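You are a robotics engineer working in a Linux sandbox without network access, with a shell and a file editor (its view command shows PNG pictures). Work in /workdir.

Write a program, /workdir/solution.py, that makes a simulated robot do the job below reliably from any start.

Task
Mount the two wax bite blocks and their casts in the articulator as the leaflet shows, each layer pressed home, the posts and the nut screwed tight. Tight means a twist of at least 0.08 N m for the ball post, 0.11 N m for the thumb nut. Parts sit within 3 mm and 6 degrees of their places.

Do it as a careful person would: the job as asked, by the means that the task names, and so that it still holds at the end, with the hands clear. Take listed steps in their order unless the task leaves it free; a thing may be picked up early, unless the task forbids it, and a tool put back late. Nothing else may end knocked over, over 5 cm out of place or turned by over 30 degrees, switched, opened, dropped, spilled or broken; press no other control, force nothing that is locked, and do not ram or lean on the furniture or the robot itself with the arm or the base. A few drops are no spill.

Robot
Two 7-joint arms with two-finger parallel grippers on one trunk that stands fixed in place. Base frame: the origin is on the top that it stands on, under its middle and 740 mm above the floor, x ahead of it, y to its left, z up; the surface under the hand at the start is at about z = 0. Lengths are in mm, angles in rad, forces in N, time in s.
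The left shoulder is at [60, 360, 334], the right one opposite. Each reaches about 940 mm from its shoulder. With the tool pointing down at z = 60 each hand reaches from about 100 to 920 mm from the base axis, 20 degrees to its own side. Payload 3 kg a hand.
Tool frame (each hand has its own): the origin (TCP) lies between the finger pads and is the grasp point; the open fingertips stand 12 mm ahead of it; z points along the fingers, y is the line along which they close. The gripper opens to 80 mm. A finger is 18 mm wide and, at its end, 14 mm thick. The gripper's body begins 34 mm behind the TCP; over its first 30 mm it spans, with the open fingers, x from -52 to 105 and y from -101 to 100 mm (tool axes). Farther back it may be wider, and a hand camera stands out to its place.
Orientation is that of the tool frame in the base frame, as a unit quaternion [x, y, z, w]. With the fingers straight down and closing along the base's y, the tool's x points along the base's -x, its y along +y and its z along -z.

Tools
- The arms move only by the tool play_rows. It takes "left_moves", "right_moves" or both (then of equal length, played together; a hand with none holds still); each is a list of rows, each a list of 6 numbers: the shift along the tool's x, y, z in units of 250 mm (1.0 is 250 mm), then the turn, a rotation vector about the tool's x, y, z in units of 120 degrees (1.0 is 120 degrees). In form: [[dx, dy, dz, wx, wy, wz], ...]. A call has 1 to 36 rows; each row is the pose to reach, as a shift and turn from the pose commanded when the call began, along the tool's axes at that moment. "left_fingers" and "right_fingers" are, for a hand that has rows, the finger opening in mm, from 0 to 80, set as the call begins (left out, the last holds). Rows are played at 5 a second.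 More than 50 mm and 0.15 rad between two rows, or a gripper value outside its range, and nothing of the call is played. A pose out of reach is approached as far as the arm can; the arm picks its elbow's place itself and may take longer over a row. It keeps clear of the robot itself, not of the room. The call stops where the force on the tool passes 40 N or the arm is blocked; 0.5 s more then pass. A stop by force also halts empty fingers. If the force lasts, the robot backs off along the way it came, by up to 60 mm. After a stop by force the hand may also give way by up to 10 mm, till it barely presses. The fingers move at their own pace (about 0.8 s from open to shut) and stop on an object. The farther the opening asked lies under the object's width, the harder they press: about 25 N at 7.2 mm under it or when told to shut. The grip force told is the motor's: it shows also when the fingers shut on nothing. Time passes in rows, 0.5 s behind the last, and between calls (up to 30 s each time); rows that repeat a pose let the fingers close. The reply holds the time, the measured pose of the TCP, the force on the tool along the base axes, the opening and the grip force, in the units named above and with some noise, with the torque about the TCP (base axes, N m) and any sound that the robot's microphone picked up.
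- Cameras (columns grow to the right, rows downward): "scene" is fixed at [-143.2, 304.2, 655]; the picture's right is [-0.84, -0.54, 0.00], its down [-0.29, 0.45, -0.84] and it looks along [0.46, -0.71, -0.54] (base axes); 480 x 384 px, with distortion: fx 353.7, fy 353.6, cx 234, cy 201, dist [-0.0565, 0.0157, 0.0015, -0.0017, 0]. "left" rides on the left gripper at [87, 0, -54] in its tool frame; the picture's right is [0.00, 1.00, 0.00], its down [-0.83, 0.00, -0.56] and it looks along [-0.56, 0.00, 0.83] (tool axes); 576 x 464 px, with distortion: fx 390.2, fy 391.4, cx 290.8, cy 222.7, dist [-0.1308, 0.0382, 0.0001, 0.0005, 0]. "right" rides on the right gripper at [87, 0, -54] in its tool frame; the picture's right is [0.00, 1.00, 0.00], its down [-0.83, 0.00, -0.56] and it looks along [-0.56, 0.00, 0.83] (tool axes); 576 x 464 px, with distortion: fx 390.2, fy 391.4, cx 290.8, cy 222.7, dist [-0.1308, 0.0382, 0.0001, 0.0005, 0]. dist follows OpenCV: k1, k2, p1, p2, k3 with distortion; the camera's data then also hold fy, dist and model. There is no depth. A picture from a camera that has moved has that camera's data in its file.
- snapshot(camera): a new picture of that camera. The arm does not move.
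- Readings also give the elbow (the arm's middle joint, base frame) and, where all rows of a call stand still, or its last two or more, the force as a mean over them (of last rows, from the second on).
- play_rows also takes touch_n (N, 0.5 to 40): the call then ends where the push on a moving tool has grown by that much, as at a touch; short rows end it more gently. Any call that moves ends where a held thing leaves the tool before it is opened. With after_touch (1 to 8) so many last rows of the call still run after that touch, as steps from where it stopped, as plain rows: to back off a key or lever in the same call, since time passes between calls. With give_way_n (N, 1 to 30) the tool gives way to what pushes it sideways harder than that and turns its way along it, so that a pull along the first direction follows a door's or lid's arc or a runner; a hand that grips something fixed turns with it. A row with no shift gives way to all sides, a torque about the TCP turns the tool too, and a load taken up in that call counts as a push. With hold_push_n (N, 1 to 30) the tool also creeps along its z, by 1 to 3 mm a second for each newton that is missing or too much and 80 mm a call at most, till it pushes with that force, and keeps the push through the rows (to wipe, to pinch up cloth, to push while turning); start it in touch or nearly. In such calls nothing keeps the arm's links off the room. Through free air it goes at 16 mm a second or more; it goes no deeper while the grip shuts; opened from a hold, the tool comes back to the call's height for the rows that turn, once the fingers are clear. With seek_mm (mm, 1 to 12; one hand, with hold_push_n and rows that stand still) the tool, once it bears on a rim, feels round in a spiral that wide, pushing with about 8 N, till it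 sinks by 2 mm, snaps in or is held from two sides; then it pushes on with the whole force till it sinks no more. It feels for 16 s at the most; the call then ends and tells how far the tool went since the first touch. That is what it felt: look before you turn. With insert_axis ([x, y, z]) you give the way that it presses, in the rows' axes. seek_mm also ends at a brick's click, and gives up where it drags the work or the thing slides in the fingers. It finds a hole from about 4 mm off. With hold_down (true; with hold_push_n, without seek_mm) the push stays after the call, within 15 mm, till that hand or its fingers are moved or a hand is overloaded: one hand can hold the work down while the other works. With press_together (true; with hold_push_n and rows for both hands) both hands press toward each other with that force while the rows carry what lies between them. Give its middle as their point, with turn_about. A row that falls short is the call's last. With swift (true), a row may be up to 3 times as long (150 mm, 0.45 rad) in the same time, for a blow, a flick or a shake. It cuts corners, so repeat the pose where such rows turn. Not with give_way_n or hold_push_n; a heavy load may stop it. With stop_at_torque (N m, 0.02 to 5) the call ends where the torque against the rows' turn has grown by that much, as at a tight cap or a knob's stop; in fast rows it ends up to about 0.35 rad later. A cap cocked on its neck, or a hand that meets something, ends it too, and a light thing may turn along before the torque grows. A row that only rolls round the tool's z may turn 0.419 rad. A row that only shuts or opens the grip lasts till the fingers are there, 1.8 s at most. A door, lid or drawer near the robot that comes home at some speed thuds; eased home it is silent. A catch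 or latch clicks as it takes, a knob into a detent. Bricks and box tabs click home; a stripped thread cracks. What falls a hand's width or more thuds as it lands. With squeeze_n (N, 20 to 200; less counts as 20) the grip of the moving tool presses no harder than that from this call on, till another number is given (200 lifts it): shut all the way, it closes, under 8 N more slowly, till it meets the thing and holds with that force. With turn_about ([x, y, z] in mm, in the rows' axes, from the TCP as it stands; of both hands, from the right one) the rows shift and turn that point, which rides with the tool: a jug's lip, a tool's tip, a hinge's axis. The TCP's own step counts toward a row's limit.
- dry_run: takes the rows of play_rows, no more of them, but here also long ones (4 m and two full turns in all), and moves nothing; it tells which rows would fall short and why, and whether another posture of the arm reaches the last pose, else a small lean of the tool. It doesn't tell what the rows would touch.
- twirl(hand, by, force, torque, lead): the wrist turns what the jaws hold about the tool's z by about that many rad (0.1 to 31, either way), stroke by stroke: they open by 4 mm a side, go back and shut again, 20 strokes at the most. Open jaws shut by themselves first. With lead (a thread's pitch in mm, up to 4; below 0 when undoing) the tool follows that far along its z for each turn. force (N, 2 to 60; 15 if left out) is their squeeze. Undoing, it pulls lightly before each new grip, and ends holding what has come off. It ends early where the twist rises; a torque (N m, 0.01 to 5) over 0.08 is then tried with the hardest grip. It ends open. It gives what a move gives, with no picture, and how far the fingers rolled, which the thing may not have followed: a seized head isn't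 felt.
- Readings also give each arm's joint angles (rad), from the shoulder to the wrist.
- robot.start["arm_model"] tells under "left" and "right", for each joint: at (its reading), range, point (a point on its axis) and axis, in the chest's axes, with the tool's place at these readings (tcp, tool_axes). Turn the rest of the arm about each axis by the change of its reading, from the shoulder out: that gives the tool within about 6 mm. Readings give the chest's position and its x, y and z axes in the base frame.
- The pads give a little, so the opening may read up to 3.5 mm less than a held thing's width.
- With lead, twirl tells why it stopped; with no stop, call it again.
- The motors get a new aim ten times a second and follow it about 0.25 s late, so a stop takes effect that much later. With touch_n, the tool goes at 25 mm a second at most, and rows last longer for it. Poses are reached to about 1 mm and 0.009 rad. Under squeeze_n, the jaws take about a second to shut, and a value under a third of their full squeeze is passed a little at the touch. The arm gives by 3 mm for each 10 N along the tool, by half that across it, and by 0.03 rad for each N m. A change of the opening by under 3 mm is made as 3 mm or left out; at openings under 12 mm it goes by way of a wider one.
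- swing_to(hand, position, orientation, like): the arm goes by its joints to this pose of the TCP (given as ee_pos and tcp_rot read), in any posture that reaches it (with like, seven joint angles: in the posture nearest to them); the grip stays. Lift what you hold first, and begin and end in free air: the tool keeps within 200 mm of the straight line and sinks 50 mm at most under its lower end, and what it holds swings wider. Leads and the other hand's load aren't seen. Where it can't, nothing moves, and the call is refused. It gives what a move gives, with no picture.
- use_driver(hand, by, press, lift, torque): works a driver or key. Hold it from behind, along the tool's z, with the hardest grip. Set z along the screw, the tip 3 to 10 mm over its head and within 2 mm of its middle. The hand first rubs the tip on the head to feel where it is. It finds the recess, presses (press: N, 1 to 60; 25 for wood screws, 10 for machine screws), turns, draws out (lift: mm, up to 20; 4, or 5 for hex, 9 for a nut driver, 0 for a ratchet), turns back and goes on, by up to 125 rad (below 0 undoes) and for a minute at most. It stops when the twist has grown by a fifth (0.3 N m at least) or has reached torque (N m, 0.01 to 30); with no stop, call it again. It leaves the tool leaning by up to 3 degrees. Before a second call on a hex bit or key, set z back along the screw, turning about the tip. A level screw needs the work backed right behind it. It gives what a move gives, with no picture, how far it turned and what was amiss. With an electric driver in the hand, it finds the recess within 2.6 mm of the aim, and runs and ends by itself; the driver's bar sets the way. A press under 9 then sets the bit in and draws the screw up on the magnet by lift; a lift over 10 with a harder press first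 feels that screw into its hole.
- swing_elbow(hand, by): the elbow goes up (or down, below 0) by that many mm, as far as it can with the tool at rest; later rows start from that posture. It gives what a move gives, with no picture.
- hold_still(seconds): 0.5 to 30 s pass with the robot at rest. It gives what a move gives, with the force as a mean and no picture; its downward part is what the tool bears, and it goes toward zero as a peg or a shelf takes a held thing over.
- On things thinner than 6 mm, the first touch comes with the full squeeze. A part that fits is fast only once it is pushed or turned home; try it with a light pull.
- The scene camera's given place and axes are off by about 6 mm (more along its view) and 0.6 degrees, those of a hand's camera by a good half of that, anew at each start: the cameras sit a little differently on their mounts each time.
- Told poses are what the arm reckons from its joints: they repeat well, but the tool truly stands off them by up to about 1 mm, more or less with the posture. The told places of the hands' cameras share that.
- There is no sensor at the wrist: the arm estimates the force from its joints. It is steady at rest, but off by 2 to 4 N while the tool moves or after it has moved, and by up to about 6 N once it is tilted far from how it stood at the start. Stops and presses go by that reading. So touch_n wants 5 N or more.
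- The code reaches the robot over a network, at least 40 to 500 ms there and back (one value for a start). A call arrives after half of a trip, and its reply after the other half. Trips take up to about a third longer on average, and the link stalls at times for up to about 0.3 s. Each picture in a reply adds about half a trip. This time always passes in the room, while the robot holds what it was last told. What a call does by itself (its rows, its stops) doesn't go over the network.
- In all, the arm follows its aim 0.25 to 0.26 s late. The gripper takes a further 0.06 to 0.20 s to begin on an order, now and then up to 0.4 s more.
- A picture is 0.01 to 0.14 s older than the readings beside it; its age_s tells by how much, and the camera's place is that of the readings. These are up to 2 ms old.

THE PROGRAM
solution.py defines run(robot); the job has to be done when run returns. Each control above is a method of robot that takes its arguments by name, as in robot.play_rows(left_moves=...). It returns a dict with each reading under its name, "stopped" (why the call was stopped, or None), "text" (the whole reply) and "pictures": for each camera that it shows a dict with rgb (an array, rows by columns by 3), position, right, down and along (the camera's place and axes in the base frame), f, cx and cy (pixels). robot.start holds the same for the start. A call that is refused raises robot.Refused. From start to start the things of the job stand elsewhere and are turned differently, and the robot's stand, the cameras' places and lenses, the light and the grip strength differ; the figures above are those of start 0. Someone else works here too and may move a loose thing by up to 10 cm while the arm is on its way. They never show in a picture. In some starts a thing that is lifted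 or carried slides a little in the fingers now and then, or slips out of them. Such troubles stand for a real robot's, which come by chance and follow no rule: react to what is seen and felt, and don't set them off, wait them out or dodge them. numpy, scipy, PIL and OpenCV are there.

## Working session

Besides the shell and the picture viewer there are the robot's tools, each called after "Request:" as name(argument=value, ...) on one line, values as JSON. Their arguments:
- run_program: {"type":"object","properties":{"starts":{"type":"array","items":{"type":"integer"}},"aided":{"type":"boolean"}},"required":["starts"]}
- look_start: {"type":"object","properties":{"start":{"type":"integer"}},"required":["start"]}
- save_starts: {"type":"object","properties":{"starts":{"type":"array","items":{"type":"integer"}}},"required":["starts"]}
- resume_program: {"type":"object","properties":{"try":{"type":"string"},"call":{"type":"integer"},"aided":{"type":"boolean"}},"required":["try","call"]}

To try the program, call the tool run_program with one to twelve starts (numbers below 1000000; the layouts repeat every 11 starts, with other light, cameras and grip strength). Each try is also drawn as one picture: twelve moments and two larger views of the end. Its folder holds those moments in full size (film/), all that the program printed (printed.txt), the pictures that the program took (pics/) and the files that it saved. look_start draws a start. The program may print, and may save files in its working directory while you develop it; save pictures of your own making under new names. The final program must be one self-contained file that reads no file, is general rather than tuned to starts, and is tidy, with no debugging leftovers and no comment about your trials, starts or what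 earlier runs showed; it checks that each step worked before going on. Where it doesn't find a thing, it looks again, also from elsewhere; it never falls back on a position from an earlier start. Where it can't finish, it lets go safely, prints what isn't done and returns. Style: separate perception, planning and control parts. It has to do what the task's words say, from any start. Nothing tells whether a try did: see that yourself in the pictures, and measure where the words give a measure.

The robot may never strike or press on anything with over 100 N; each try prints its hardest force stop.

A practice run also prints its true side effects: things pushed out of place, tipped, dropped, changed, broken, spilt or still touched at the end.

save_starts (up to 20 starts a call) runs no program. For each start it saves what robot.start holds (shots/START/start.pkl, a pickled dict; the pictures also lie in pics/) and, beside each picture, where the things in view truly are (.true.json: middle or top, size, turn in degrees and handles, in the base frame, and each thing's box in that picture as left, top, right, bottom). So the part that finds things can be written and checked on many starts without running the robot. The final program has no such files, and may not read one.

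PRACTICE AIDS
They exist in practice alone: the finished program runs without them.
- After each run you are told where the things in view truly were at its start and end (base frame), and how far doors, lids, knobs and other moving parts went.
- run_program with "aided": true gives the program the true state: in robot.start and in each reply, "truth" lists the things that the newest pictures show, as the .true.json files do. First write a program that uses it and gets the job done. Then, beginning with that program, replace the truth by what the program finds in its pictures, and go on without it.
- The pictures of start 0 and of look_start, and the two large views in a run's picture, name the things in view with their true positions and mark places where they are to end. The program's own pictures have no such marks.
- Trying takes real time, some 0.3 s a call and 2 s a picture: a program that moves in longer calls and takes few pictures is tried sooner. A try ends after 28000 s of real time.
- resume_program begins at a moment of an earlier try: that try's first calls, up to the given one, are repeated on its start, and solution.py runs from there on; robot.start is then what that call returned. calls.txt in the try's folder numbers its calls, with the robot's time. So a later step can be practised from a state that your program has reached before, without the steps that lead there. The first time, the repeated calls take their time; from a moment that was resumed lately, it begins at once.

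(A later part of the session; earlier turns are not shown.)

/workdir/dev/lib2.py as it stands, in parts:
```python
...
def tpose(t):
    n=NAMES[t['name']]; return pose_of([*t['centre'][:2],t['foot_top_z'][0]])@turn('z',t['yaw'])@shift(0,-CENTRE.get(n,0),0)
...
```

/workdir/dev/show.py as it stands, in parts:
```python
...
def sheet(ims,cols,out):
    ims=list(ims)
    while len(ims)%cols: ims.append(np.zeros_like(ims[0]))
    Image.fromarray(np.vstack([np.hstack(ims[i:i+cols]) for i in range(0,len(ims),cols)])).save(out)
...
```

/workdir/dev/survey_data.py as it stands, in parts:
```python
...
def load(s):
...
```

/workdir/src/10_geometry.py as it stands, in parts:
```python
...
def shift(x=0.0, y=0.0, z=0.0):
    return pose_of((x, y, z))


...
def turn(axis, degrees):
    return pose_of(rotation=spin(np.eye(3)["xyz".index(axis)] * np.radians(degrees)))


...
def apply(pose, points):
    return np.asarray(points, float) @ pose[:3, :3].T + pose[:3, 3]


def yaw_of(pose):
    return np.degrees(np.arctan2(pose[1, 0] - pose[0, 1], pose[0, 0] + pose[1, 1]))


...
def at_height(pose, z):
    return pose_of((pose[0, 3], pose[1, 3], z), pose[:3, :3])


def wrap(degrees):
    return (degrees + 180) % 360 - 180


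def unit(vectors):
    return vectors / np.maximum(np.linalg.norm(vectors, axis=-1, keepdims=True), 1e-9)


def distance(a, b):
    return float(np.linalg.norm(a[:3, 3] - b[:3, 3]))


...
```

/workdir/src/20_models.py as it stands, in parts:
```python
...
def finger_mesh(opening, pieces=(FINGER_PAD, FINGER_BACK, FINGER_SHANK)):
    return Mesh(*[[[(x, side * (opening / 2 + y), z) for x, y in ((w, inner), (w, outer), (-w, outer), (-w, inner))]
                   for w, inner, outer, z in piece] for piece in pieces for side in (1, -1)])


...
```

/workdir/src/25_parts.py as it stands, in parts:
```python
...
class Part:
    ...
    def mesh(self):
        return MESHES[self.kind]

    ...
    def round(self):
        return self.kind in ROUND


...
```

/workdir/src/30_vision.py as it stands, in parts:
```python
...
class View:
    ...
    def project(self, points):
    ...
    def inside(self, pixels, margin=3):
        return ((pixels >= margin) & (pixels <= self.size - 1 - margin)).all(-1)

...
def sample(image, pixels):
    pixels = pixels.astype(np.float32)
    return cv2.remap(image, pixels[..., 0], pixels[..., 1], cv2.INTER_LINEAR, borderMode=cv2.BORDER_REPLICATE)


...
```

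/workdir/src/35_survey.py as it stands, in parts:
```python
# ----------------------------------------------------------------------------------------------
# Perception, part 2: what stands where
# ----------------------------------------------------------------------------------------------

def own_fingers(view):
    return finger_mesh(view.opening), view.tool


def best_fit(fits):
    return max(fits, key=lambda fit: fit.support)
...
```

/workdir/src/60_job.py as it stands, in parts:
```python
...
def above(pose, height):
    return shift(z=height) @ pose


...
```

```bash
cd /workdir; cat dev/core.py dev/rig.py dev/feas.py dev/survey_data.py; cat solution.py; cat /tmp/v.py /tmp/st.py; cat dev/show.py; ls runs | tail -30
```

```text
import glob
for _f in sorted(glob.glob('/workdir/src/*.py')):
    exec(compile(open(_f).read(),_f,'exec'))
"""Development harness: tracing, picture log and a truth-fed bench."""
import sys,time,pickle,os; sys.path.insert(0,'/workdir/dev')
import core
from lib2 import *
np.set_printoptions(precision=1,suppress=True,linewidth=220)
LOG=[]; R=None; VERBOSE=[1]
def fmt(h): return f'{h.side[0]} w{h.grip.width:.0f}{"a" if h.grip.aside else ""} y{h.yaw:.0f} t{h.tilt} r{h.roll:.0f}' if h else '-'
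def show(x):
    if isinstance(x,Part): return x.name
    if isinstance(x,Hold): return fmt(x)
    if isinstance(x,Arm): return x.side
    if isinstance(x,Move): return f'<{x.cost:.1f} {fmt(x.take)} > {fmt(x.put)} @{x.goal[:3,3]} {yaw_of(x.goal):.0f}>'
    if isinstance(x,np.ndarray): return str(np.r_[x[:3,3],yaw_of(x),lean_of(x)]) if x.shape==(4,4) else str(x)
    if isinstance(x,(tuple,list)): return '('+', '.join(map(show,x))+')'
    if isinstance(x,float): return f'{x:.2f}'
    if isinstance(x,(View,dict)) or callable(x): return '.'
    return str(x)[:60]
def trace(cls,*names,after=False):
    for n in names:
        def wrap_(f,n=n):
            def g(self,*a,**k):
                if not after: print(f'[{R.n}] {n}',*map(show,a))
                t=time.process_time(); o=f(self,*a,**k)
                if after and o is not None: print(f'[{R.n}] {n}',*map(show,a),'->',show(o),f'{time.process_time()-t:.0f}s')
                return o
            return g
        setattr(cls,n,wrap_(getattr(cls,n)))
_fit=core.fit_edges
def fit(scenes,pose,doubt,frame=None,**k):
    f=_fit(scenes,pose,doubt,frame,**k); who=sys._getframe(1).f_code.co_name; fr=pose if frame is None else frame
    if VERBOSE[0] and who not in QUIET: print(f'      fit {who} s={f.support:.2f} n={f.count} d={xyzr(inverse(fr)@f.pose@inverse(pose)@fr)} sd={f.spread}')
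    if LOG and who not in QUIET: LOG[-1]['fits'].append((who,scenes[0][1].lofts,pose,f.pose,f.support,[(m.lofts,p) for m,p in scenes[0][2][:2]]))
    return f
QUIET=set()
core.fit_edges=fit
class Rig(Spy):
    def __init__(s,r,n=0): super().__init__(r); s.n=n
    def __getattr__(s,name):
        f=getattr(s.r,name)
        def g(**k):
            s.n+=1
            try: o=f(**k)
            except s.Refused as e: print(f'[{s.n}]    ! refused {name}:',e); raise
            s.take(o); s.last=o
            if name=='dry_run' and 'fall short' in o['text']: print(f'[{s.n}]    ! dry',o['text'][:250])
            e=extra(o['text']) if name not in('snapshot','dry_run') else ''
            if e.strip() and not(name=='twirl' and 'stopped' not in e): print(f'[{s.n}]    !',e[:260])
            return o
        return g
_look=Arm.look
def look(a):
    v=_look(a); LOG.append(dict(pic=R.last['pictures'][a.side],cor=a.correction,w=a.opening,truth=R.last.get('truth'),side=a.side,n=R.n,fits=[])); return v
Arm.look=look
_press=Arm.press
def press_(a,limit,floor,*r,**k):
    F0=a.force; g=a.glide; rows=[]
    def glide(*x,**y):
        o=g(*x,**y); rows.append(f'{a.pose[2,3]-floor:.1f}:{(a.force-F0)[2]:.0f}({np.linalg.norm((a.force-F0)[:2]):.0f})'); return o
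    a.glide=glide
    try: o=_press(a,limit,floor,*r,**k)
    finally: del a.glide
    print(f'[{R.n}]    press over floor',' '.join(rows)); return o
Arm.press=press_
_grasp=Arm.grasp
def grasp(a,sq): _grasp(a,sq); print(f'[{R.n}]    grasp w={a.opening} f={R.last[a.side+"_grasp_force"]}')
Arm.grasp=grasp
def save(): pickle.dump(LOG,open('log.pkl','wb'))
def start(robot,n=0):
    global R
    R=Rig(robot,n); return R
def true_things():
    W={}
    if 'base' in R.T: W[BASE]=tpose(R.T['base'])
    posts=sorted([tpose(t) for t in R.posts],key=lambda p:-p[0,3]) if 'posts' in R.__dict__ else []
    if 'rack' in R.T: W[RACK]=tpose(R.T['rack'])
    for p in LEAFLET:
        if p.kind=='post':
            if posts: W[p]=posts.pop(0)
        elif p.kind in R.T: W[p]=tpose(R.T[p.kind])
    return W
def rel(part):
    t=R.T[part.kind]; print('   TRUE',part.name,xyzr(inverse(tpose(R.T['base']))@tpose(t)),'tilt',t['tilt'],t['foot_top_z'])
def truth_bench(job):
    import feas
    pl,W=feas.setup(START); job.things.update(W); job.things.update({k:v for k,v in true_things().items() if k.kind!='post'})
    job.bench.fixtures=pl.bench.fixtures; job.bench.free_spots=pl.bench.free_spots
trace(Job,'take','set_down','put_on','tighten','push_home','relocate','bring')
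trace(Planner,'for_mounting','ahead_of','for_base',after=True)

def restore(job,run,done):
    for k,c in pickle.load(open(f'/workdir/runs/{run}/cal.pkl','rb')).items(): job.arms[k].correction=c
    R.snapshot(camera='scene'); truth_bench(job)
    for p in LEAFLET[:done]: job.things[p]=job.things[BASE]@p.seat
def dump(job,hold=None):
    pickle.dump((hold and (hold.side,hold.yaw,hold.tilt,job.load[1].grips.index(hold.grip)),job.load and job.load[2],{k.name:v for k,v in job.things.items()}),open('state.pkl','wb'))
def load_state(job,run,part=None,cal='020_start3'):
    for k,c in pickle.load(open(f'/workdir/runs/{cal}/cal.pkl','rb')).items(): job.arms[k].correction=c
    import feas
    pl,W=feas.setup(START); job.bench.fixtures=pl.bench.fixtures; job.bench.free_spots=pl.bench.free_spots
    s=pickle.load(open(f'/workdir/runs/{run}/state.pkl','rb'))
    if len(s)==5: s=((*s[:3],0),s[3],s[4])
    h,in_hand,things=s
    job.things.update({p:things[p.name] for p in (BASE,RACK,*LEAFLET)})
    if h:
        hold=Hold(h[0],part.grips[h[3]],h[1],h[2]); job.load=(job.arms[h[0]],part,in_hand); return job.arms[h[0]],hold
def rep(a,tag,ref=np.eye(4)): print(f'[{R.n}] {tag}',xyzr(inverse(ref)@a.pose@inverse(DOWN)),'F',a.force,'T',np.round(a.torque,3).tolist(),'w',a.opening)
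def relposts():
    B=inverse(tpose(R.T['base']))
    for t in R.posts:
        p=apply(B,t['centre'])
        if np.linalg.norm(p[:2])<120: print('   TRUE post',p,'yaw',t['yaw'],'tilt',t['tilt'],t['foot_top_z'],{k:v for k,v in t.items() if k not in('name','centre','yaw','tilt','foot_top_z','box','size')})
import sys,time; sys.path.insert(0,'/workdir/dev')
from lib2 import *
from layouts import things as tthings
def setup(s):
    st=pickle.load(open(f'/workdir/shots/{s}/start.pkl','rb')); C={k:Chain(st,k) for k in('left','right')}; TT=[t for t in tthings(s) if t['name'] in NAMES and t['name']!='bite leaflet']
    P={NAMES[t['name']]:tpose(t) for t in TT}; posts=sorted([tpose(t) for t in TT if t['name']=='ball post'],key=lambda p:-p[0,3])
    W={BASE:P['base'],RACK:at_height(posts[0],0)}
    for p in LEAFLET: W[p]=posts.pop(0) if p.kind=='post' else P[p.kind]
    y0=-160 if P['base'][1,3]>-300 else -460
    y,z=np.meshgrid(np.arange(y0-250,y0+250,15),np.arange(0,270,12)); leaf=np.c_[542+0.576*z.ravel()+11.5,y.ravel(),z.ravel(),np.full(y.size,10)]
    x,y=np.meshgrid(np.arange(210,470,15),np.arange(y0+275,y0+500,15)); clutter=np.c_[x.ravel(),y.ravel(),np.full(x.size,25),np.full(x.size,12)]
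    F=np.vstack([leaf,clutter,np.c_[np.linspace((-30,0,0),(-90,0,500),12),np.full(12,65)]])
    def spots(part,now,later):
        x,y=np.meshgrid(np.arange(120,540,10),np.arange(y0-230,y0+400,10)); g=np.c_[x.ravel(),y.ravel()]
        B=np.vstack([F,C['left'].column(),C['right'].column(),*[placed_balls(p.mesh,q) for w in(now,later) for p,q in w.items() if p is not part]]); B=B[B[:,2]<200]
        d=cdist(g,B[:,:2])-B[:,3]; r=np.linalg.norm(part.mesh.points[:,:2],axis=1).max()
        room=d.min(1)-r; tall=d[:,B[:,2]+B[:,3]>55].min(1); sc=np.where(room>6,np.minimum(room,30)+0.5*np.minimum(tall,125),-1); out=[]
        while sc.max()>0 and len(out)<6:
            i=sc.argmax(); out.append(g[i]); sc[np.linalg.norm(g-g[i],axis=1)<45]=-1
        return out
    b=Bench(); b.fixtures=F; b.free_spots=spots
    return Planner(C,b),W
def fmt(h): return f'{h.side[0]} w{h.grip.width:.0f}{"a" if h.grip.aside else ""} y{h.yaw:.0f} t{h.tilt} r{h.roll:.0f}' if h else '-'
def say(n,m,t): print(f'  {n:28s} {m.cost:4.1f} {fmt(m.take):24s} {fmt(m.put):24s} {m.goal[:3,3]} {yaw_of(m.goal):.0f}  {time.time()-t:.0f}s',flush=True)
def simulate(pl,W):
    t=time.time(); m=pl.for_base(W)
    if m: say('BASE',m,t); W[BASE]=m.goal
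    for part in LEAFLET:
        for k in range(3):
            t=time.time(); a=pl.ahead_of(part,W)
            if not a: break
            say('  early '+a[0].name,a[1],t); W[a[0]]=a[1].goal
        for k in range(3):
            m=pl.for_mounting(part,W); W[part]=m.goal; say(part.name if seated(part,W) else '  relay '+part.name,m,t); t=time.time()
            if seated(part,W): break
if __name__=='__main__':
    for s in map(int,sys.argv[1:]): print('== layout',s); simulate(*setup(s))
import sys; sys.path.insert(0,'/workdir/dev')
from shapes import *
from lib2 import tpose,xyzr,NAMES
import glob,time
def load(s):
    d=glob.glob(f'/workdir/runs/03[1-2]_start{s}')[0]; L=pickle.load(open(d+'/log.pkl','rb'))
    if not os.path.exists(d+'/cal2.pkl'):
        pickle.dump({k:camera_correction([View(l['pic'],np.eye(4),l['w']) for l in L[i:i+3]]) for k,i in(('left',0),('right',3))},open(d+'/cal2.pkl','wb'))
    cal=pickle.load(open(d+'/cal2.pkl','rb')); V=[View(l['pic'],cal[l['side']],l['w']) for l in L]
    T={}
    for l in L:
        for t in l['truth']: T[(t['name'],round(t['centre'][0]/20) if t['name']=='ball post' else 0)]=t
    return V,list(T.values()),cal
if __name__=='__main__':
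    for s in range(11,22):
        t=time.time(); V,T,cal=load(s); o=[]
        for i in(0,3):
            f=fit_edges([(v,finger_mesh(v.opening,(FINGER_PAD,)),[]) for v in V[i:i+3]],V[i].tool,[.01]*6,search=False); o+=[round(f.support,2),xyzr(cal['left' if i==0 else 'right'])]
        print(s,*o,round(time.time()-t,1))
    V,T,c=load(11); W,_,_=load(13)
    sheet([v.rgb.astype(np.uint8) for v in (V[6],V[7],V[8],V[10],W[7],W[8])],2,'/tmp/a.png')
    for t in T: print(t['name'],t['centre'],t.get('size'))
import sys; sys.path.insert(0,'/workdir/dev')
import rig
from rig import *
def overview(x,y,z=450): return pose_of((x,y,z),np.array([[0,1,0],[1,0,0],[0,0,-1.]]))@inverse(CAMERA_MOUNT)
def run(robot):
    R=rig.start(robot,0); job=Job(R); t=time.time()
    try:
        job.prepare()
        pickle.dump({k:a.correction for k,a in job.arms.items()},open('cal.pkl','wb'))
        for side,ys in(('right',(-640,-400,-160)),('left',(320,80,-160))):
            arm=job.arms[side]; job.park(job.other(arm))
            for y in ys:
                j,s=arm.chain.postures(overview(330,y)); job.swing(arm,j[0]); arm.look(); print(side,y,s,R.last.get('time'))
        print(time.time()-t)
    finally: rig.save()
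import pickle,sys; sys.path.insert(0,'/workdir/dev')
from show import sheet
L=pickle.load(open(f'/workdir/runs/{sys.argv[1]}/log.pkl','rb')); idx=[int(a) for a in sys.argv[2:]] or range(len(L))
print(len(L),[l['n'] for l in L])
sheet([L[i]['pic']['rgb'][...,:3] for i in idx],2,'/tmp/a.png')
import pickle,sys; sys.path.insert(0,'/workdir/dev')
from layouts import NAMES
L=pickle.load(open(f'/workdir/runs/{sys.argv[1]}/log.pkl','rb'))
for l in L:
    T={NAMES.get(t['name']):t for t in l['truth'] or []}
    print(l['n'],' | '.join(f"{k[:9]} {T[k]['centre'][0]:.0f},{T[k]['centre'][1]:.0f},{T[k]['foot_top_z'][0]:.0f} {T[k]['yaw']:.0f}/{T[k]['tilt']}" for k in('base','horseshoe cast','horseshoe block','palate block','keyed cast','blue plate','top arm','thumb nut') if k in T))
import pickle,sys,numpy as np,cv2
from PIL import Image
def crop(l,c,size):
    p=l['pic']; d=np.array(c)-p['position']; z=d@p['along']
    u=d@p['right']/z*p['f']+p['cx']; v=d@p['down']/z*p['f']+p['cy']; r=size/2/z*p['f']
    s=380/(2*r)
    M=np.array([[-s,0,190+s*u],[0,-s,190+s*v]])
    return cv2.warpAffine(p['rgb'],M,(380,380),flags=cv2.INTER_CUBIC)
def sheet(ims,cols,out):
    ims=list(ims)
    while len(ims)%cols: ims.append(np.zeros_like(ims[0]))
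    Image.fromarray(np.vstack([np.hstack(ims[i:i+cols]) for i in range(0,len(ims),cols)])).save(out)
if __name__=='__main__':
    log=pickle.load(open('runs/006_start3/log.pkl','rb'))
    ims=[]
    for n,c,s in(('white-topped mounting plate',[158,-108,13],100),('horseshoe master cast',[320,-16,14],100),('horseshoe bite block',[461,-2,10],90)):
        L=[(i,l) for i,l in enumerate(log) if l['tag']==n]
        print(n,[(i,np.round(l['pic']['along'],1).tolist()) for i,l in L])
        ims+=[crop(l,c,s) for i,l in (L[:1]+L[-4:])]
    sheet(ims,5,'/tmp/a.png')
012_start3
013_start3
014_start3
015_start3
016_start3
017_start0
018_start0
019_start0
020_start3
021_start3
022_start3
023_start3
024_start3
025_start3
026_start3
027_start3
028_start3
029_start3
030_start3
031_start11
031_start12
031_start13
031_start14
031_start15
031_start16
031_start17
031_start18
031_start19
031_start20
031_start21
```

```bash
cd /workdir; cat dev/lib2.py | head -120; cat dev/layouts.py; python - <<'E'
import sys; sys.path.insert(0,'/workdir/dev')
from survey_data import *
from show import sheet
V,T,c=load(11); W,_,_=load(13)
sheet([v.rgb.astype(np.uint8) for v in (V[6],V[7],V[8],V[10],W[7],W[8])],2,'/tmp/a.png')
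for t in T: print(t['name'],t['centre'],t.get('size'),t['yaw'])
E
```

```text
import sys,time,pickle; sys.path.insert(0,'/workdir/dev')
from core import *
from layouts import NAMES
np.set_printoptions(precision=1,suppress=True,linewidth=200)
CENTRE={'base':-5,'top arm':-2.5,'horseshoe cast':-1,'keyed cast':-1,'horseshoe block':2,'palate block':2}
import os
START=int(os.getcwd().split('start')[-1].split('_')[0])%11 if 'start' in os.getcwd() else 3
def tpose(t):
    n=NAMES[t['name']]; return pose_of([*t['centre'][:2],t['foot_top_z'][0]])@turn('z',t['yaw'])@shift(0,-CENTRE.get(n,0),0)
def xyzr(p): r=np.degrees(spin_of(p)); return np.r_[p[:3,3],r]
KNOWN=('time','left','right','chest','stops so far')
def extra(t): return ' | '.join(l for l in t.split('\n') if not l.startswith(KNOWN))
class Spy:
    """robot proxy that keeps truth and pictures"""
    def __init__(s,r): s.r=r; s.start=dict(pickle.load(open('/workdir/shots/%d/start.pkl'%START,'rb')),**{k:v for k,v in r.start.items() if v is not None}); s.Refused=r.Refused; s.T={}; s.pics=[]; s.take(r.start); s.last=r.start
    def take(s,o):
        posts=[t for t in o.get('truth',[]) if t['name']=='ball post']
        if posts: s.posts=posts
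        for t in o.get('truth',[]):
            if t['name'] in NAMES: s.T[NAMES[t['name']]]=t
    def __getattr__(s,n):
        f=getattr(s.r,n)
        def g(**k):
            o=f(**k); s.take(o); s.last=o
            if 'time' in o: s.time=o['time']
            return o
        return g
class Lab:
    def __init__(s,robot,cal=None):
        s.r=Spy(robot); s.arms={k:Arm(s.r,k) for k in('left','right')}; s.views=[]
        for k,a in s.arms.items():
            if cal: c=cal[k]; a.correction=pose_of(c[:3],spin(np.array(c[3:])/1000))
    def look(s,a,tag=''):
        v=a.look(); s.views.append(dict(pic=s.r.last['pictures'][a.side],cor=a.correction,w=a.opening,tag=tag,truth=s.r.last.get('truth'),side=a.side)); pickle.dump(s.views,open('views.pkl','wb')); return v
    def rep(s,a,tag): print(' ',tag,a.pose[:3,3],'F',a.force,'Tz %.3f'%a.torque[2],'w',a.opening,extra(a.text))
    def pt(s,n): t=s.r.T[n]; print('   TRUE',n,t['centre'],t['yaw'],t['tilt'],t['foot_top_z'])
    def things(s,a,skip=()):
        D={n:placed_balls(MESHES[n],tpose(t)) for n,t in s.r.T.items() if n in MESHES and n!='post'}
        for i,t in enumerate(s.r.posts): D[f'post{i}']=placed_balls(MESHES['post'],tpose(t))
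        o=s.arms['left' if a.side=='right' else 'right']
        D['other']=np.vstack([o.chain.column(),np.vstack(o.chain.links(o.joints))+(0,0,0,20)])
        y,z=np.meshgrid(np.arange(-700,700,20),np.arange(0,270,15)); D['leaflet']=np.c_[542+0.576*z.ravel()+11.5,y.ravel(),z.ravel(),np.full(y.size,10)]
        D['mast']=np.c_[np.linspace((-30,0,0),(-90,0,500),12),np.full(12,65)]
        return {k:v for k,v in D.items() if k not in skip}
    def go(s,a,tool,skip=(),load=None,q=None):
        if q is None:
            q,c=a.chain.postures(tool); q=q[0]; assert np.isfinite(c[0]),'no posture'
        t=time.time(); way=Space(a.chain,s.things(a,skip)).route(a.joints,q,a.opening,load); t=time.time()-t
        assert way is not None,'no route'
        for j in way:
            t0=s.r.time if hasattr(s.r,'__dict__') and 'time' in s.r.__dict__ else 0; j0=a.joints
            a.swing(j); print('  swing dq %.2f in %.1fs; joints off %.3f; tool off %.1f; plan %.1fs'%(np.abs(j-j0).max(),s.r.time-t0,np.abs(a.joints-j).max(),distance(a.pose,a.chain.forward(j)[0][0]),t),extra(a.text)[:200])
    def park(s,a): s.go(a,shift(300,360 if a.side=='left' else -360,620)@DOWN)
def grip(p,yaw,tilt): return shift(*p)@turn('z',yaw)@turn('y',tilt)@DOWN@shift(z=-PAD_CENTRE)
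def fingers(v): return (finger_mesh(v.opening),v.tool)
def up(p,z): return shift(z=z)@p
CAL3={'left':[0.97,-2.94,-0.1,1.37,-2.05,-0.84],'right':[3.01,2.02,-0.2,-0.2,-1.77,-2.41]}

def press(a,F0,force,travel,ref,step=1.2,show=True):
    z0=a.pose[2,3]; drift=np.zeros(2)
    for i in range(40):
        load=a.force-F0
        if load[2]>=force or z0-a.pose[2,3]>travel or a.stopped: break
        side=np.zeros(2)
        if load[2]>3.5: drift+=0.05*load[:2]; side=np.clip(drift+0.1*load[:2],-1,1)
        a.glide(shift(*side,-step)@a.pose,rest=2)
        if show and ((a.force-F0)[2]>2 or extra(a.text)): print('    ',xyzr(ref(a.pose)),'F',a.force-F0,extra(a.text))
def pick(L,a,n,g,w,squeeze=200,P=None,doubt=(2,2,.5,.1,.1,2)):
    M=MESHES[n]; given=P is not None
    for k in range(3):
        if not given: P=at_height(tpose(L.r.T[n]),0)
        if a.opening<75: a.set_fingers(80)
        L.go(a,up(P@g,65)); v=L.look(a,'pick '+n)
        if given or distance(P,tpose(L.r.T[n]))<4: break
    f=fit_edges([(v,M,[fingers(v)])],P,doubt); print('  pick fit',round(f.support,2),xyzr(inverse(P)@f.pose)); P=f.pose
    a.glide(up(P@g,35),fingers=w); a.arrive(P@g,pace=10); F0=a.force; a.set_fingers(0,squeeze_n=squeeze); a.set_fingers(0,squeeze_n=squeeze); L.rep(a,'grip'); print('   dF',a.force-F0,L.r.last[a.side+'_grasp_force']); H=inverse(a.pose)@P
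    a.glide(up(a.pose,45),pace=10); return H
def aim(L,a,n,H,seat,stack,skip=None,hover=16,doubt=(2,1,1,1.5,2,2)):
    M=MESHES[n]; B=at_height(tpose(L.r.T['base']),0)
    S=B@seat; L.go(a,up(S@inverse(H),45),skip=(skip or n,),load=(M,H)); a.arrive(up(S@inverse(H),hover))
    v=L.look(a,'place '+n)
    f=fit_edges([(v,M,[fingers(v)])],v.tool@H,doubt,frame=v.tool); print('  held fit',round(f.support,2),f.count,xyzr(inverse(v.tool@H)@f.pose)); held=f.pose; H=inverse(v.tool)@held
    A=Mesh(*MESHES['base'].lofts,*[apply(p,l) for m,p in stack for l in MESHES[m].lofts])
    f=fit_edges([(v,A,[fingers(v),(M,held)])],B,(2,2,.7,.1,.1,1)); print('  base fit',round(f.support,2),f.count,xyzr(inverse(B)@f.pose))
    return H,f.pose
def layer(L,a,n,g,w,seat,stack,squeeze=200,push=16,pressat=None):
    print('=====',n); M=MESHES[n]
    H=pick(L,a,n,g,w,squeeze); H,B=aim(L,a,n,H,seat,stack); S=B@seat
    T=S@inverse(H); a.arrive(up(T,9)); F0=a.force; a.glide(up(T,6),pace=3)
    press(a,F0,push,12,lambda p:inverse(S)@p@H)
    a.glide(up(a.pose,(a.force[2]-F0[2])/3.3),pace=2); a.set_fingers(w); a.glide(up(a.pose,40),pace=10)
    def check():
        a.set_fingers(80); v=L.look(a,'after '+n); f=fit_edges([(v,M,[fingers(v)])],S,(2,2,2,1.5,1.5,2)); print('  after fit',round(f.support,2),xyzr(inverse(B)@f.pose)); L.pt(n); return f.pose
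    now=check()
    if pressat:
        p,yaw,tilt,w2=pressat; T=S@grip(p,yaw,tilt); a.glide(up(T,45),fingers=w2); a.arrive(up(T,16)); F0=a.force
        press(a,F0,27,16,lambda p:inverse(S)@p@shift(z=12),1.5)
        a.glide(up(a.pose,45),pace=10); now=check()
    stack.append((n,seat)); return B

def best(L,a,n,P,S,points,yaws,tilts,w,friends=(),rise=(65,45)):
    T=L.things(a); sp=Space(a.chain,T,(n,)); T2={k:v for k,v in T.items() if k!=n}; sq=Space(a.chain,T2,('base',*friends))
    C=[(p,y,t) for p in points for y in yaws for t in tilts]; G=np.array([grip(*c) for c in C])
    c1,_=sp.stances(P@G,w,rise[0]); c2,_=sq.stances(S@G,w,rise[1]); c=c1+c2+[abs(x[2])/60 for x in C]
    for i in np.argsort(c)[:3]: print('  option',C[i],round(c1[i],2),round(c2[i],2))
    return G[c.argmin()]
import json,numpy as np
NAMES={'articulator base':'base','articulator top arm':'top arm','incisal pin':'incisal pin','white-topped mounting plate':'white plate','horseshoe master cast':'horseshoe cast','horseshoe bite block':'horseshoe block','palate bite block':'palate block','keyed master cast':'keyed cast','blue-topped mounting plate':'blue plate','incisal table':'incisal table','thumb nut':'thumb nut','post holder':'rack','ball post':'post','bite leaflet':'leaflet'}
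def things(s):
    T={}
    for c in('scene','left','right'):
        for t in json.load(open(f'/workdir/shots/{s}/pics/000_{c}.true.json'))['things']:
            T[(t['name'],tuple(t['centre']))]=t
    return list(T.values())
if __name__=='__main__':
    for s in range(11):
        print(s,'; '.join(f"{NAMES[t['name']]} {t['centre'][0]:.0f},{t['centre'][1]:.0f},{t['yaw']:.0f}" for t in sorted(things(s),key=lambda t:t['name']) if t['name'] in NAMES))
articulator base [262.0, -453.0, 12.0] [132.0, 170.0, 23.0] -86.0
articulator top arm [475.0, -462.0, 9.0] [124.0, 157.0, 17.0] 0.0
incisal pin [270.0, -672.0, 69.0] [14.0, 14.0, 127.0] -90.0
white-topped mounting plate [184.0, -316.0, 13.0] [70.0, 58.0, 25.0] -89.0
horseshoe master cast [315.0, -329.0, 14.0] [72.0, 70.0, 28.0] -90.0
horseshoe bite block [400.0, -329.0, 10.0] [65.0, 51.0, 21.0] -84.0
palate bite block [239.0, -591.0, 10.0] [65.0, 51.0, 21.0] -95.0
keyed master cast [336.0, -592.0, 13.0] [66.0, 59.0, 26.0] -76.0
blue-topped mounting plate [434.0, -611.0, 19.0] [70.0, 58.0, 37.0] -103.0
ball post [163.0, -673.0, 64.0] [18.0, 18.0, 116.0] 90.0
ball post [218.0, -672.0, 64.0] [18.0, 18.0, 116.0] 90.0
incisal table [155.0, -234.0, 7.0] [32.0, 32.0, 13.0] 80.0
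thumb nut [301.0, -236.0, 8.0] [26.0, 26.0, 15.0] 99.0
post holder [218.0, -672.0, 17.0] [44.0, 156.0, 34.0] -90.0
bite leaflet [642.0, -460.0, 133.0] [420.0, 193.0, 265.0] -90.0Traceback (most recent call last):
  File "<stdin>", line 6, in <module>
KeyError: 'yaw'
```

View /tmp/a.png

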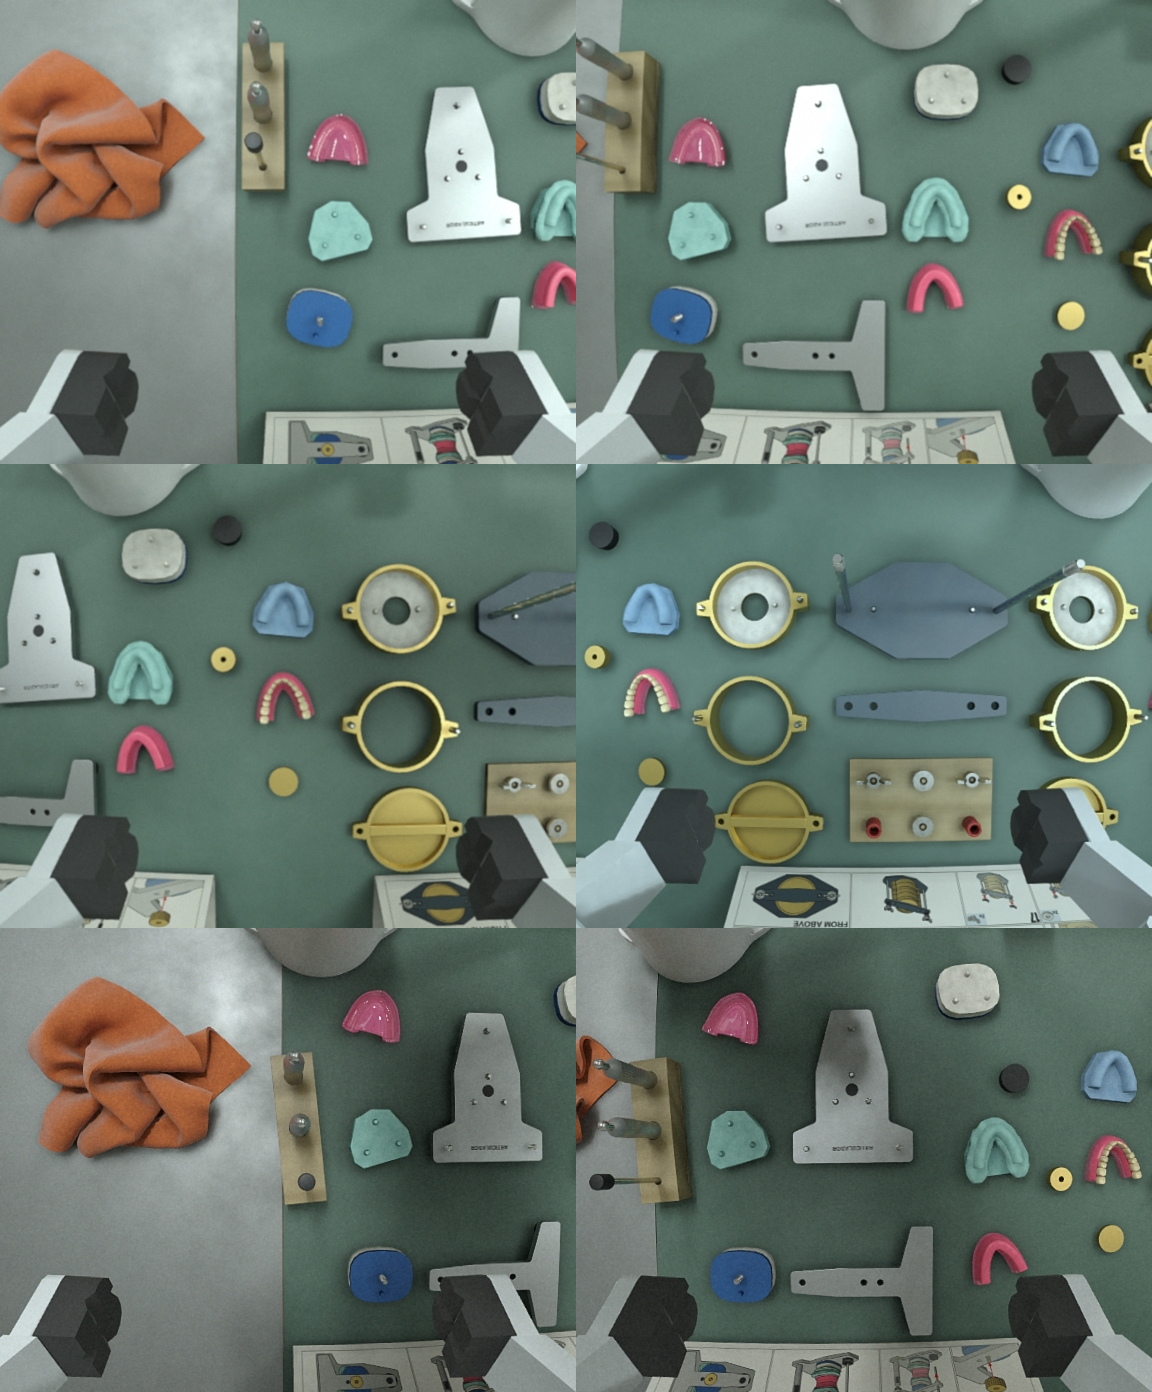

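```bash
cd /workdir; cat > src/33_detect.py <<'E'


# ----------------------------------------------------------------------------------------------
# Perception, part 2: finding the parts by their colours and shapes
# ----------------------------------------------------------------------------------------------

# Logarithms of red over green and of blue over green, counted from those of the mat.
HUES = {"mat": (0, 0), "grey": (0.16, 0.08), "teal": (-0.085, 0.05), "wax": (0.88, 0.32), "blue": (-0.29, 0.51),
        "brass": (0.29, -0.4), "wood": (0.26, -0.15), "stone": (-0.03, 0.25), "orange": (0.9, -0.4)}
# The hue of each part, and the height at which it shows its outline from above.
LOOKS = {"base": ("grey", 10), "top arm": ("grey", 14), "white plate": ("grey", 18), "incisal table": ("grey", 10),
         "horseshoe cast": ("teal", 14), "keyed cast": ("teal", 17), "horseshoe block": ("wax", 8),
         "palate block": ("wax", 14), "blue plate": ("blue", 20), "thumb nut": ("brass", 11), "rack": ("wood", 30)}
CELL = 2.0
GRID = np.stack(np.meshgrid(np.arange(0, 640, CELL), np.arange(-900, 900, CELL), indexing="ij"), -1)


def hue_of(view):
    red, green, blue = np.log(cv2.GaussianBlur(view.rgb, (0, 0), 1.2) + 6).transpose(2, 0, 1)
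    return np.dstack([red - green, blue - green])


def mat_hue(views):
    """The hue in which one camera shows the mat: the commonest among the greener half of its pictures."""
    hues = np.vstack([hue_of(view)[::4, ::4].reshape(-1, 2) for view in views])
    centre = np.median(hues[hues[:, 0] < np.median(hues[:, 0])], axis=0)
    for _ in range(8):
        centre = hues[np.linalg.norm(hues - centre, axis=1) < 0.06].mean(0)
    return centre


def filled(size, triangles):
    mask = np.zeros(size[::-1], np.uint8)
    for triangle in np.rint(triangles * 4).astype(np.int32):
        cv2.fillConvexPoly(mask, triangle, 1, shift=2)
    return mask


def silhouette(view, mesh, pose):
    return filled(view.size, view.project(apply(pose, mesh.points))[mesh.faces])


def disc(radius):
    return cv2.getStructuringElement(cv2.MORPH_ELLIPSE, (2 * int(radius) + 1,) * 2)


def own_fingers(view):
    return finger_mesh(view.opening), view.tool


class Overview:
    """What pictures from above tell about the bench, cell by cell of the grid."""

    def __init__(self, views):
        self.views = views
        self.shares, self.open = [], []
        for view in views:
            misfit = ((hue_of(view)[:, :, None] - view.mat - list(HUES.values())) ** 2).sum(-1)
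            shares = np.exp(-(misfit - misfit.min(-1, keepdims=True)) / 0.003)
            self.shares.append(dict(zip(HUES, (shares / shares.sum(-1, keepdims=True)).astype(np.float32).transpose(2, 0, 1))))
            self.open.append(1 - cv2.dilate(silhouette(view, *own_fingers(view)), disc(12)).astype(np.float32))

    @functools.cache
    def plan(self, hue, z):
        """The share of a hue on the plane at this height, taken from the steepest views, and which cells were seen."""
        points, total, weights = np.dstack([GRID, np.full(GRID.shape[:2], z)]), 0, 0
        for view, shares, unhidden in zip(self.views, self.shares, self.open):
            pixels = view.project(points)
            weight = view.inside(pixels) * sample(unhidden, pixels) * unit(view.camera[:3, 3] - points)[..., 2] ** 24
            total, weights = total + weight * sample(shares[hue], pixels), weights + weight
        return (total / np.maximum(weights, 1e-12)).astype(np.float32), weights > 1e-12

    def guesses(self, kind, count=4):
        """The (match, pose) pairs where a patch of the part's hue and outline lies on the mat."""
        (hue, z), mesh = LOOKS[kind], MESHES[kind]
        (own, seen), (mat, _) = self.plan(hue, z), self.plan("mat", z)
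        inner = np.where(seen, own, 0.4).astype(np.float32)
        outer = np.where(seen, (1 - own + mat) / 2, 0.4).astype(np.float32)
        middle = int(radius_of(mesh) / CELL) + 6
        yaws, matches = range(0, 1 if kind in ROUND else 360, 10), []
        for yaw in yaws:
            corners = apply(turn("z", yaw), mesh.points)[:, 1::-1] / CELL + middle
            shape = filled((2 * middle + 1,) * 2, corners[mesh.faces])
            core, rim = cv2.erode(shape, disc(1)), cv2.dilate(shape, disc(4)) - cv2.dilate(shape, disc(1))
            matches.append(cv2.filter2D(inner, -1, core / core.sum()) * cv2.filter2D(outer, -1, rim / rim.sum()))
        best, index, found = np.max(matches, 0), np.argmax(matches, 0), []
        while len(found) < count and best.max() > 0.35:
            cell = np.unravel_index(best.argmax(), best.shape)
            found.append((float(best[cell]), shift(*GRID[cell]) @ turn("z", yaws[index[cell]])))
            best[np.linalg.norm(GRID - GRID[cell], axis=-1) < 40] = 0
        return found


def radius_of(mesh):
    return float(np.linalg.norm(mesh.points[:, :2], axis=1).max())
E
python - <<'E'
import re
p='/workdir/src/35_survey.py'; s=open(p).read()
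s=s.replace('''def own_fingers(view):
    return finger_mesh(view.opening), view.tool


''','').replace('part 2: what','part 3: what')
open(p,'w').write(s)
E
cat > dev/det.py <<'E'
import sys; sys.path.insert(0,'/workdir/dev')
from survey_data import *
def views(s):
    V,T,c=load(s)
    for grp in (V[6:9],V[9:12]):
        m=mat_hue(grp)
        for v in grp: v.mat=m
    P={}
    for t in T:
        if t['name'] in NAMES and t['name']!='bite leaflet':
            t.setdefault('yaw',0); P.setdefault(NAMES[t['name']],[]).append(tpose(t))
    return V[6:11],P
if __name__=='__main__':
  for s in map(int,sys.argv[1:]):
    V,P=views(s); t=time.time(); O=Overview(V); print('==',s,V[0].mat.round(2).tolist(),V[4].mat.round(2).tolist())
    for k in LOOKS:
        g=O.guesses(k); print(f'  {k:16s}',' | '.join(f"{m:.2f} {'*' if distance(at_height(p,0),at_height(P[k][0],0))<15 else ''}{distance(at_height(p,0),at_height(P[k][0],0)):.0f}mm {wrap(yaw_of(p)-yaw_of(P[k][0])):.0f}" for m,p in g))
    print(time.time()-t)
    cols={'mat':(40,90,60),'grey':(200,200,200),'teal':(0,255,220),'wax':(255,0,80),'blue':(0,0,255),'brass':(255,220,0),'wood':(160,120,60),'stone':(130,160,255),'orange':(255,120,0)}
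    im=sum(O.plan(h,10)[0][...,None]*np.array(c) for h,c in cols.items()).astype(np.uint8); cv2.imwrite(f'/tmp/plan{s}.png',im[...,::-1])
E
python dev/det.py 11 13 15 19; python -c "
import cv2,numpy as np
cv2.imwrite('/tmp/a.png',np.vstack([cv2.imread(f'/tmp/plan{s}.png') for s in (11,13,15,19)]))"
```

```text
== 11 [-0.23000000417232513, -0.10000000149011612] [-0.2800000011920929, -0.05999999865889549]
  base             0.85 *1mm -4 | 0.54 50mm 106 | 0.54 41mm 6 | 0.53 203mm 86
  top arm          0.91 *1mm 0 | 0.54 204mm -90 | 0.53 64mm -90 | 0.50 78mm -110
  white plate      0.90 *2mm 179 | 0.62 144mm -171 | 0.57 505mm 89 | 0.54 220mm 179
  incisal table    0.94 *1mm -80 | 0.70 317mm -80 | 0.68 434mm -80 | 0.53 446mm -80
  horseshoe cast   0.82 *1mm 0 | 0.77 262mm 10
  keyed cast       0.75 *1mm 6 | 0.63 263mm 6
  horseshoe block  0.90 *1mm 4 | 0.70 307mm -6 | 0.48 170mm 4 | 0.46 782mm -16
  palate block     0.91 *1mm 5 | 0.71 305mm 15 | 0.60 1051mm -5 | 0.40 432mm 15
  blue plate       0.86 *1mm -177
  thumb nut        0.96 *1mm -99 | 0.86 706mm -99 | 0.84 148mm -99 | 0.65 156mm -99
  rack             0.77 *2mm -180 | 0.52 40mm -180 | 0.51 40mm -180 | 0.49 839mm 90
10.285325765609741
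== 13 [-0.2199999988079071, -0.10999999940395355] [-0.1899999976158142, -0.12999999523162842]
  base             0.98 *3mm -1 | 0.57 207mm 89 | 0.56 51mm -111 | 0.54 42mm -11
  top arm          0.96 *1mm 0 | 0.52 211mm -90 | 0.52 64mm -90 | 0.51 212mm -90
  white plate      0.84 *1mm -177 | 0.62 141mm 173 | 0.56 423mm 83 | 0.55 235mm 173
  incisal table    0.96 *1mm -70 | 0.70 327mm -70 | 0.70 208mm -70 | 0.66 292mm -70
  horseshoe cast   0.86 286mm 3 | 0.86 *1mm 3
  keyed cast       0.87 *3mm -6 | 0.65 284mm 4
  horseshoe block  0.88 *1mm 2 | 0.64 399mm -38 | 0.48 179mm -18
  palate block     0.87 *3mm 5 | 0.73 396mm 35 | 0.39 455mm 25
  blue plate       0.83 *2mm -180
  thumb nut        0.97 *1mm -88 | 0.81 97mm -88 | 0.66 243mm -88 | 0.63 141mm -88
  rack             0.58 *3mm -175 | 0.57 835mm 85 | 0.44 40mm -175 | 0.41 795mm 85
10.271759986877441
== 15 [-0.18000000715255737, -0.09000000357627869] [-0.2199999988079071, -0.09000000357627869]
  base             0.89 *0mm -3 | 0.57 179mm 87 | 0.55 40mm 7 | 0.54 51mm 107
  top arm          0.97 *2mm 0 | 0.53 176mm -90 | 0.52 173mm -80 | 0.50 68mm -120
  white plate      0.92 *1mm 178 | 0.62 150mm -172 | 0.58 482mm -172 | 0.55 174mm -172
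  incisal table    0.97 *0mm -82 | 0.69 345mm -82 | 0.69 292mm -82 | 0.69 215mm -82
  horseshoe cast   0.84 *1mm -4 | 0.84 269mm 16
  keyed cast       0.85 *1mm -0 | 0.64 272mm -30
  horseshoe block  0.90 *1mm -0 | 0.68 375mm -0 | 0.48 166mm -0 | 0.47 765mm -20
  palate block     0.85 *1mm 1 | 0.71 371mm 1 | 0.62 1062mm -19 | 0.41 447mm 1
  blue plate       0.88 *1mm -177
  thumb nut        0.96 *1mm -95 | 0.83 718mm -95 | 0.82 147mm -95 | 0.67 165mm -95
  rack             0.63 *4mm 177 | 0.49 852mm 97 | 0.47 40mm 177 | 0.47 865mm 97
10.237924814224243
== 19 [-0.15000000596046448, -0.12999999523162842] [-0.20999999344348907, -0.07999999821186066]
  base             0.83 *2mm -4 | 0.57 182mm 96 | 0.54 42mm -4 | 0.53 50mm 106
  top arm          0.95 *4mm -2 | 0.53 178mm -92 | 0.51 186mm -102 | 0.49 66mm -122
  white plate      0.92 *1mm -176 | 0.63 138mm 164 | 0.58 497mm 84 | 0.55 184mm 174
  incisal table    0.97 *1mm -79 | 0.70 303mm -79 | 0.70 426mm -79 | 0.70 386mm -79
  horseshoe cast   0.87 *1mm -1 | 0.82 259mm -1
  keyed cast       0.85 *2mm 0 | 0.66 258mm -10
  horseshoe block  0.90 *3mm -2 | 0.70 411mm -2 | 0.50 182mm 28 | 0.47 767mm 8
  palate block     0.87 *3mm 3 | 0.70 403mm 3 | 0.61 1072mm 13 | 0.42 458mm 33
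  blue plate       0.89 *1mm -176
  thumb nut        0.98 *1mm -79 | 0.82 142mm -79 | 0.81 717mm -79 | 0.67 163mm -79
  rack             0.65 *1mm 178 | 0.50 41mm 178 | 0.48 829mm 78 | 0.47 835mm 78
9.502369403839111
```

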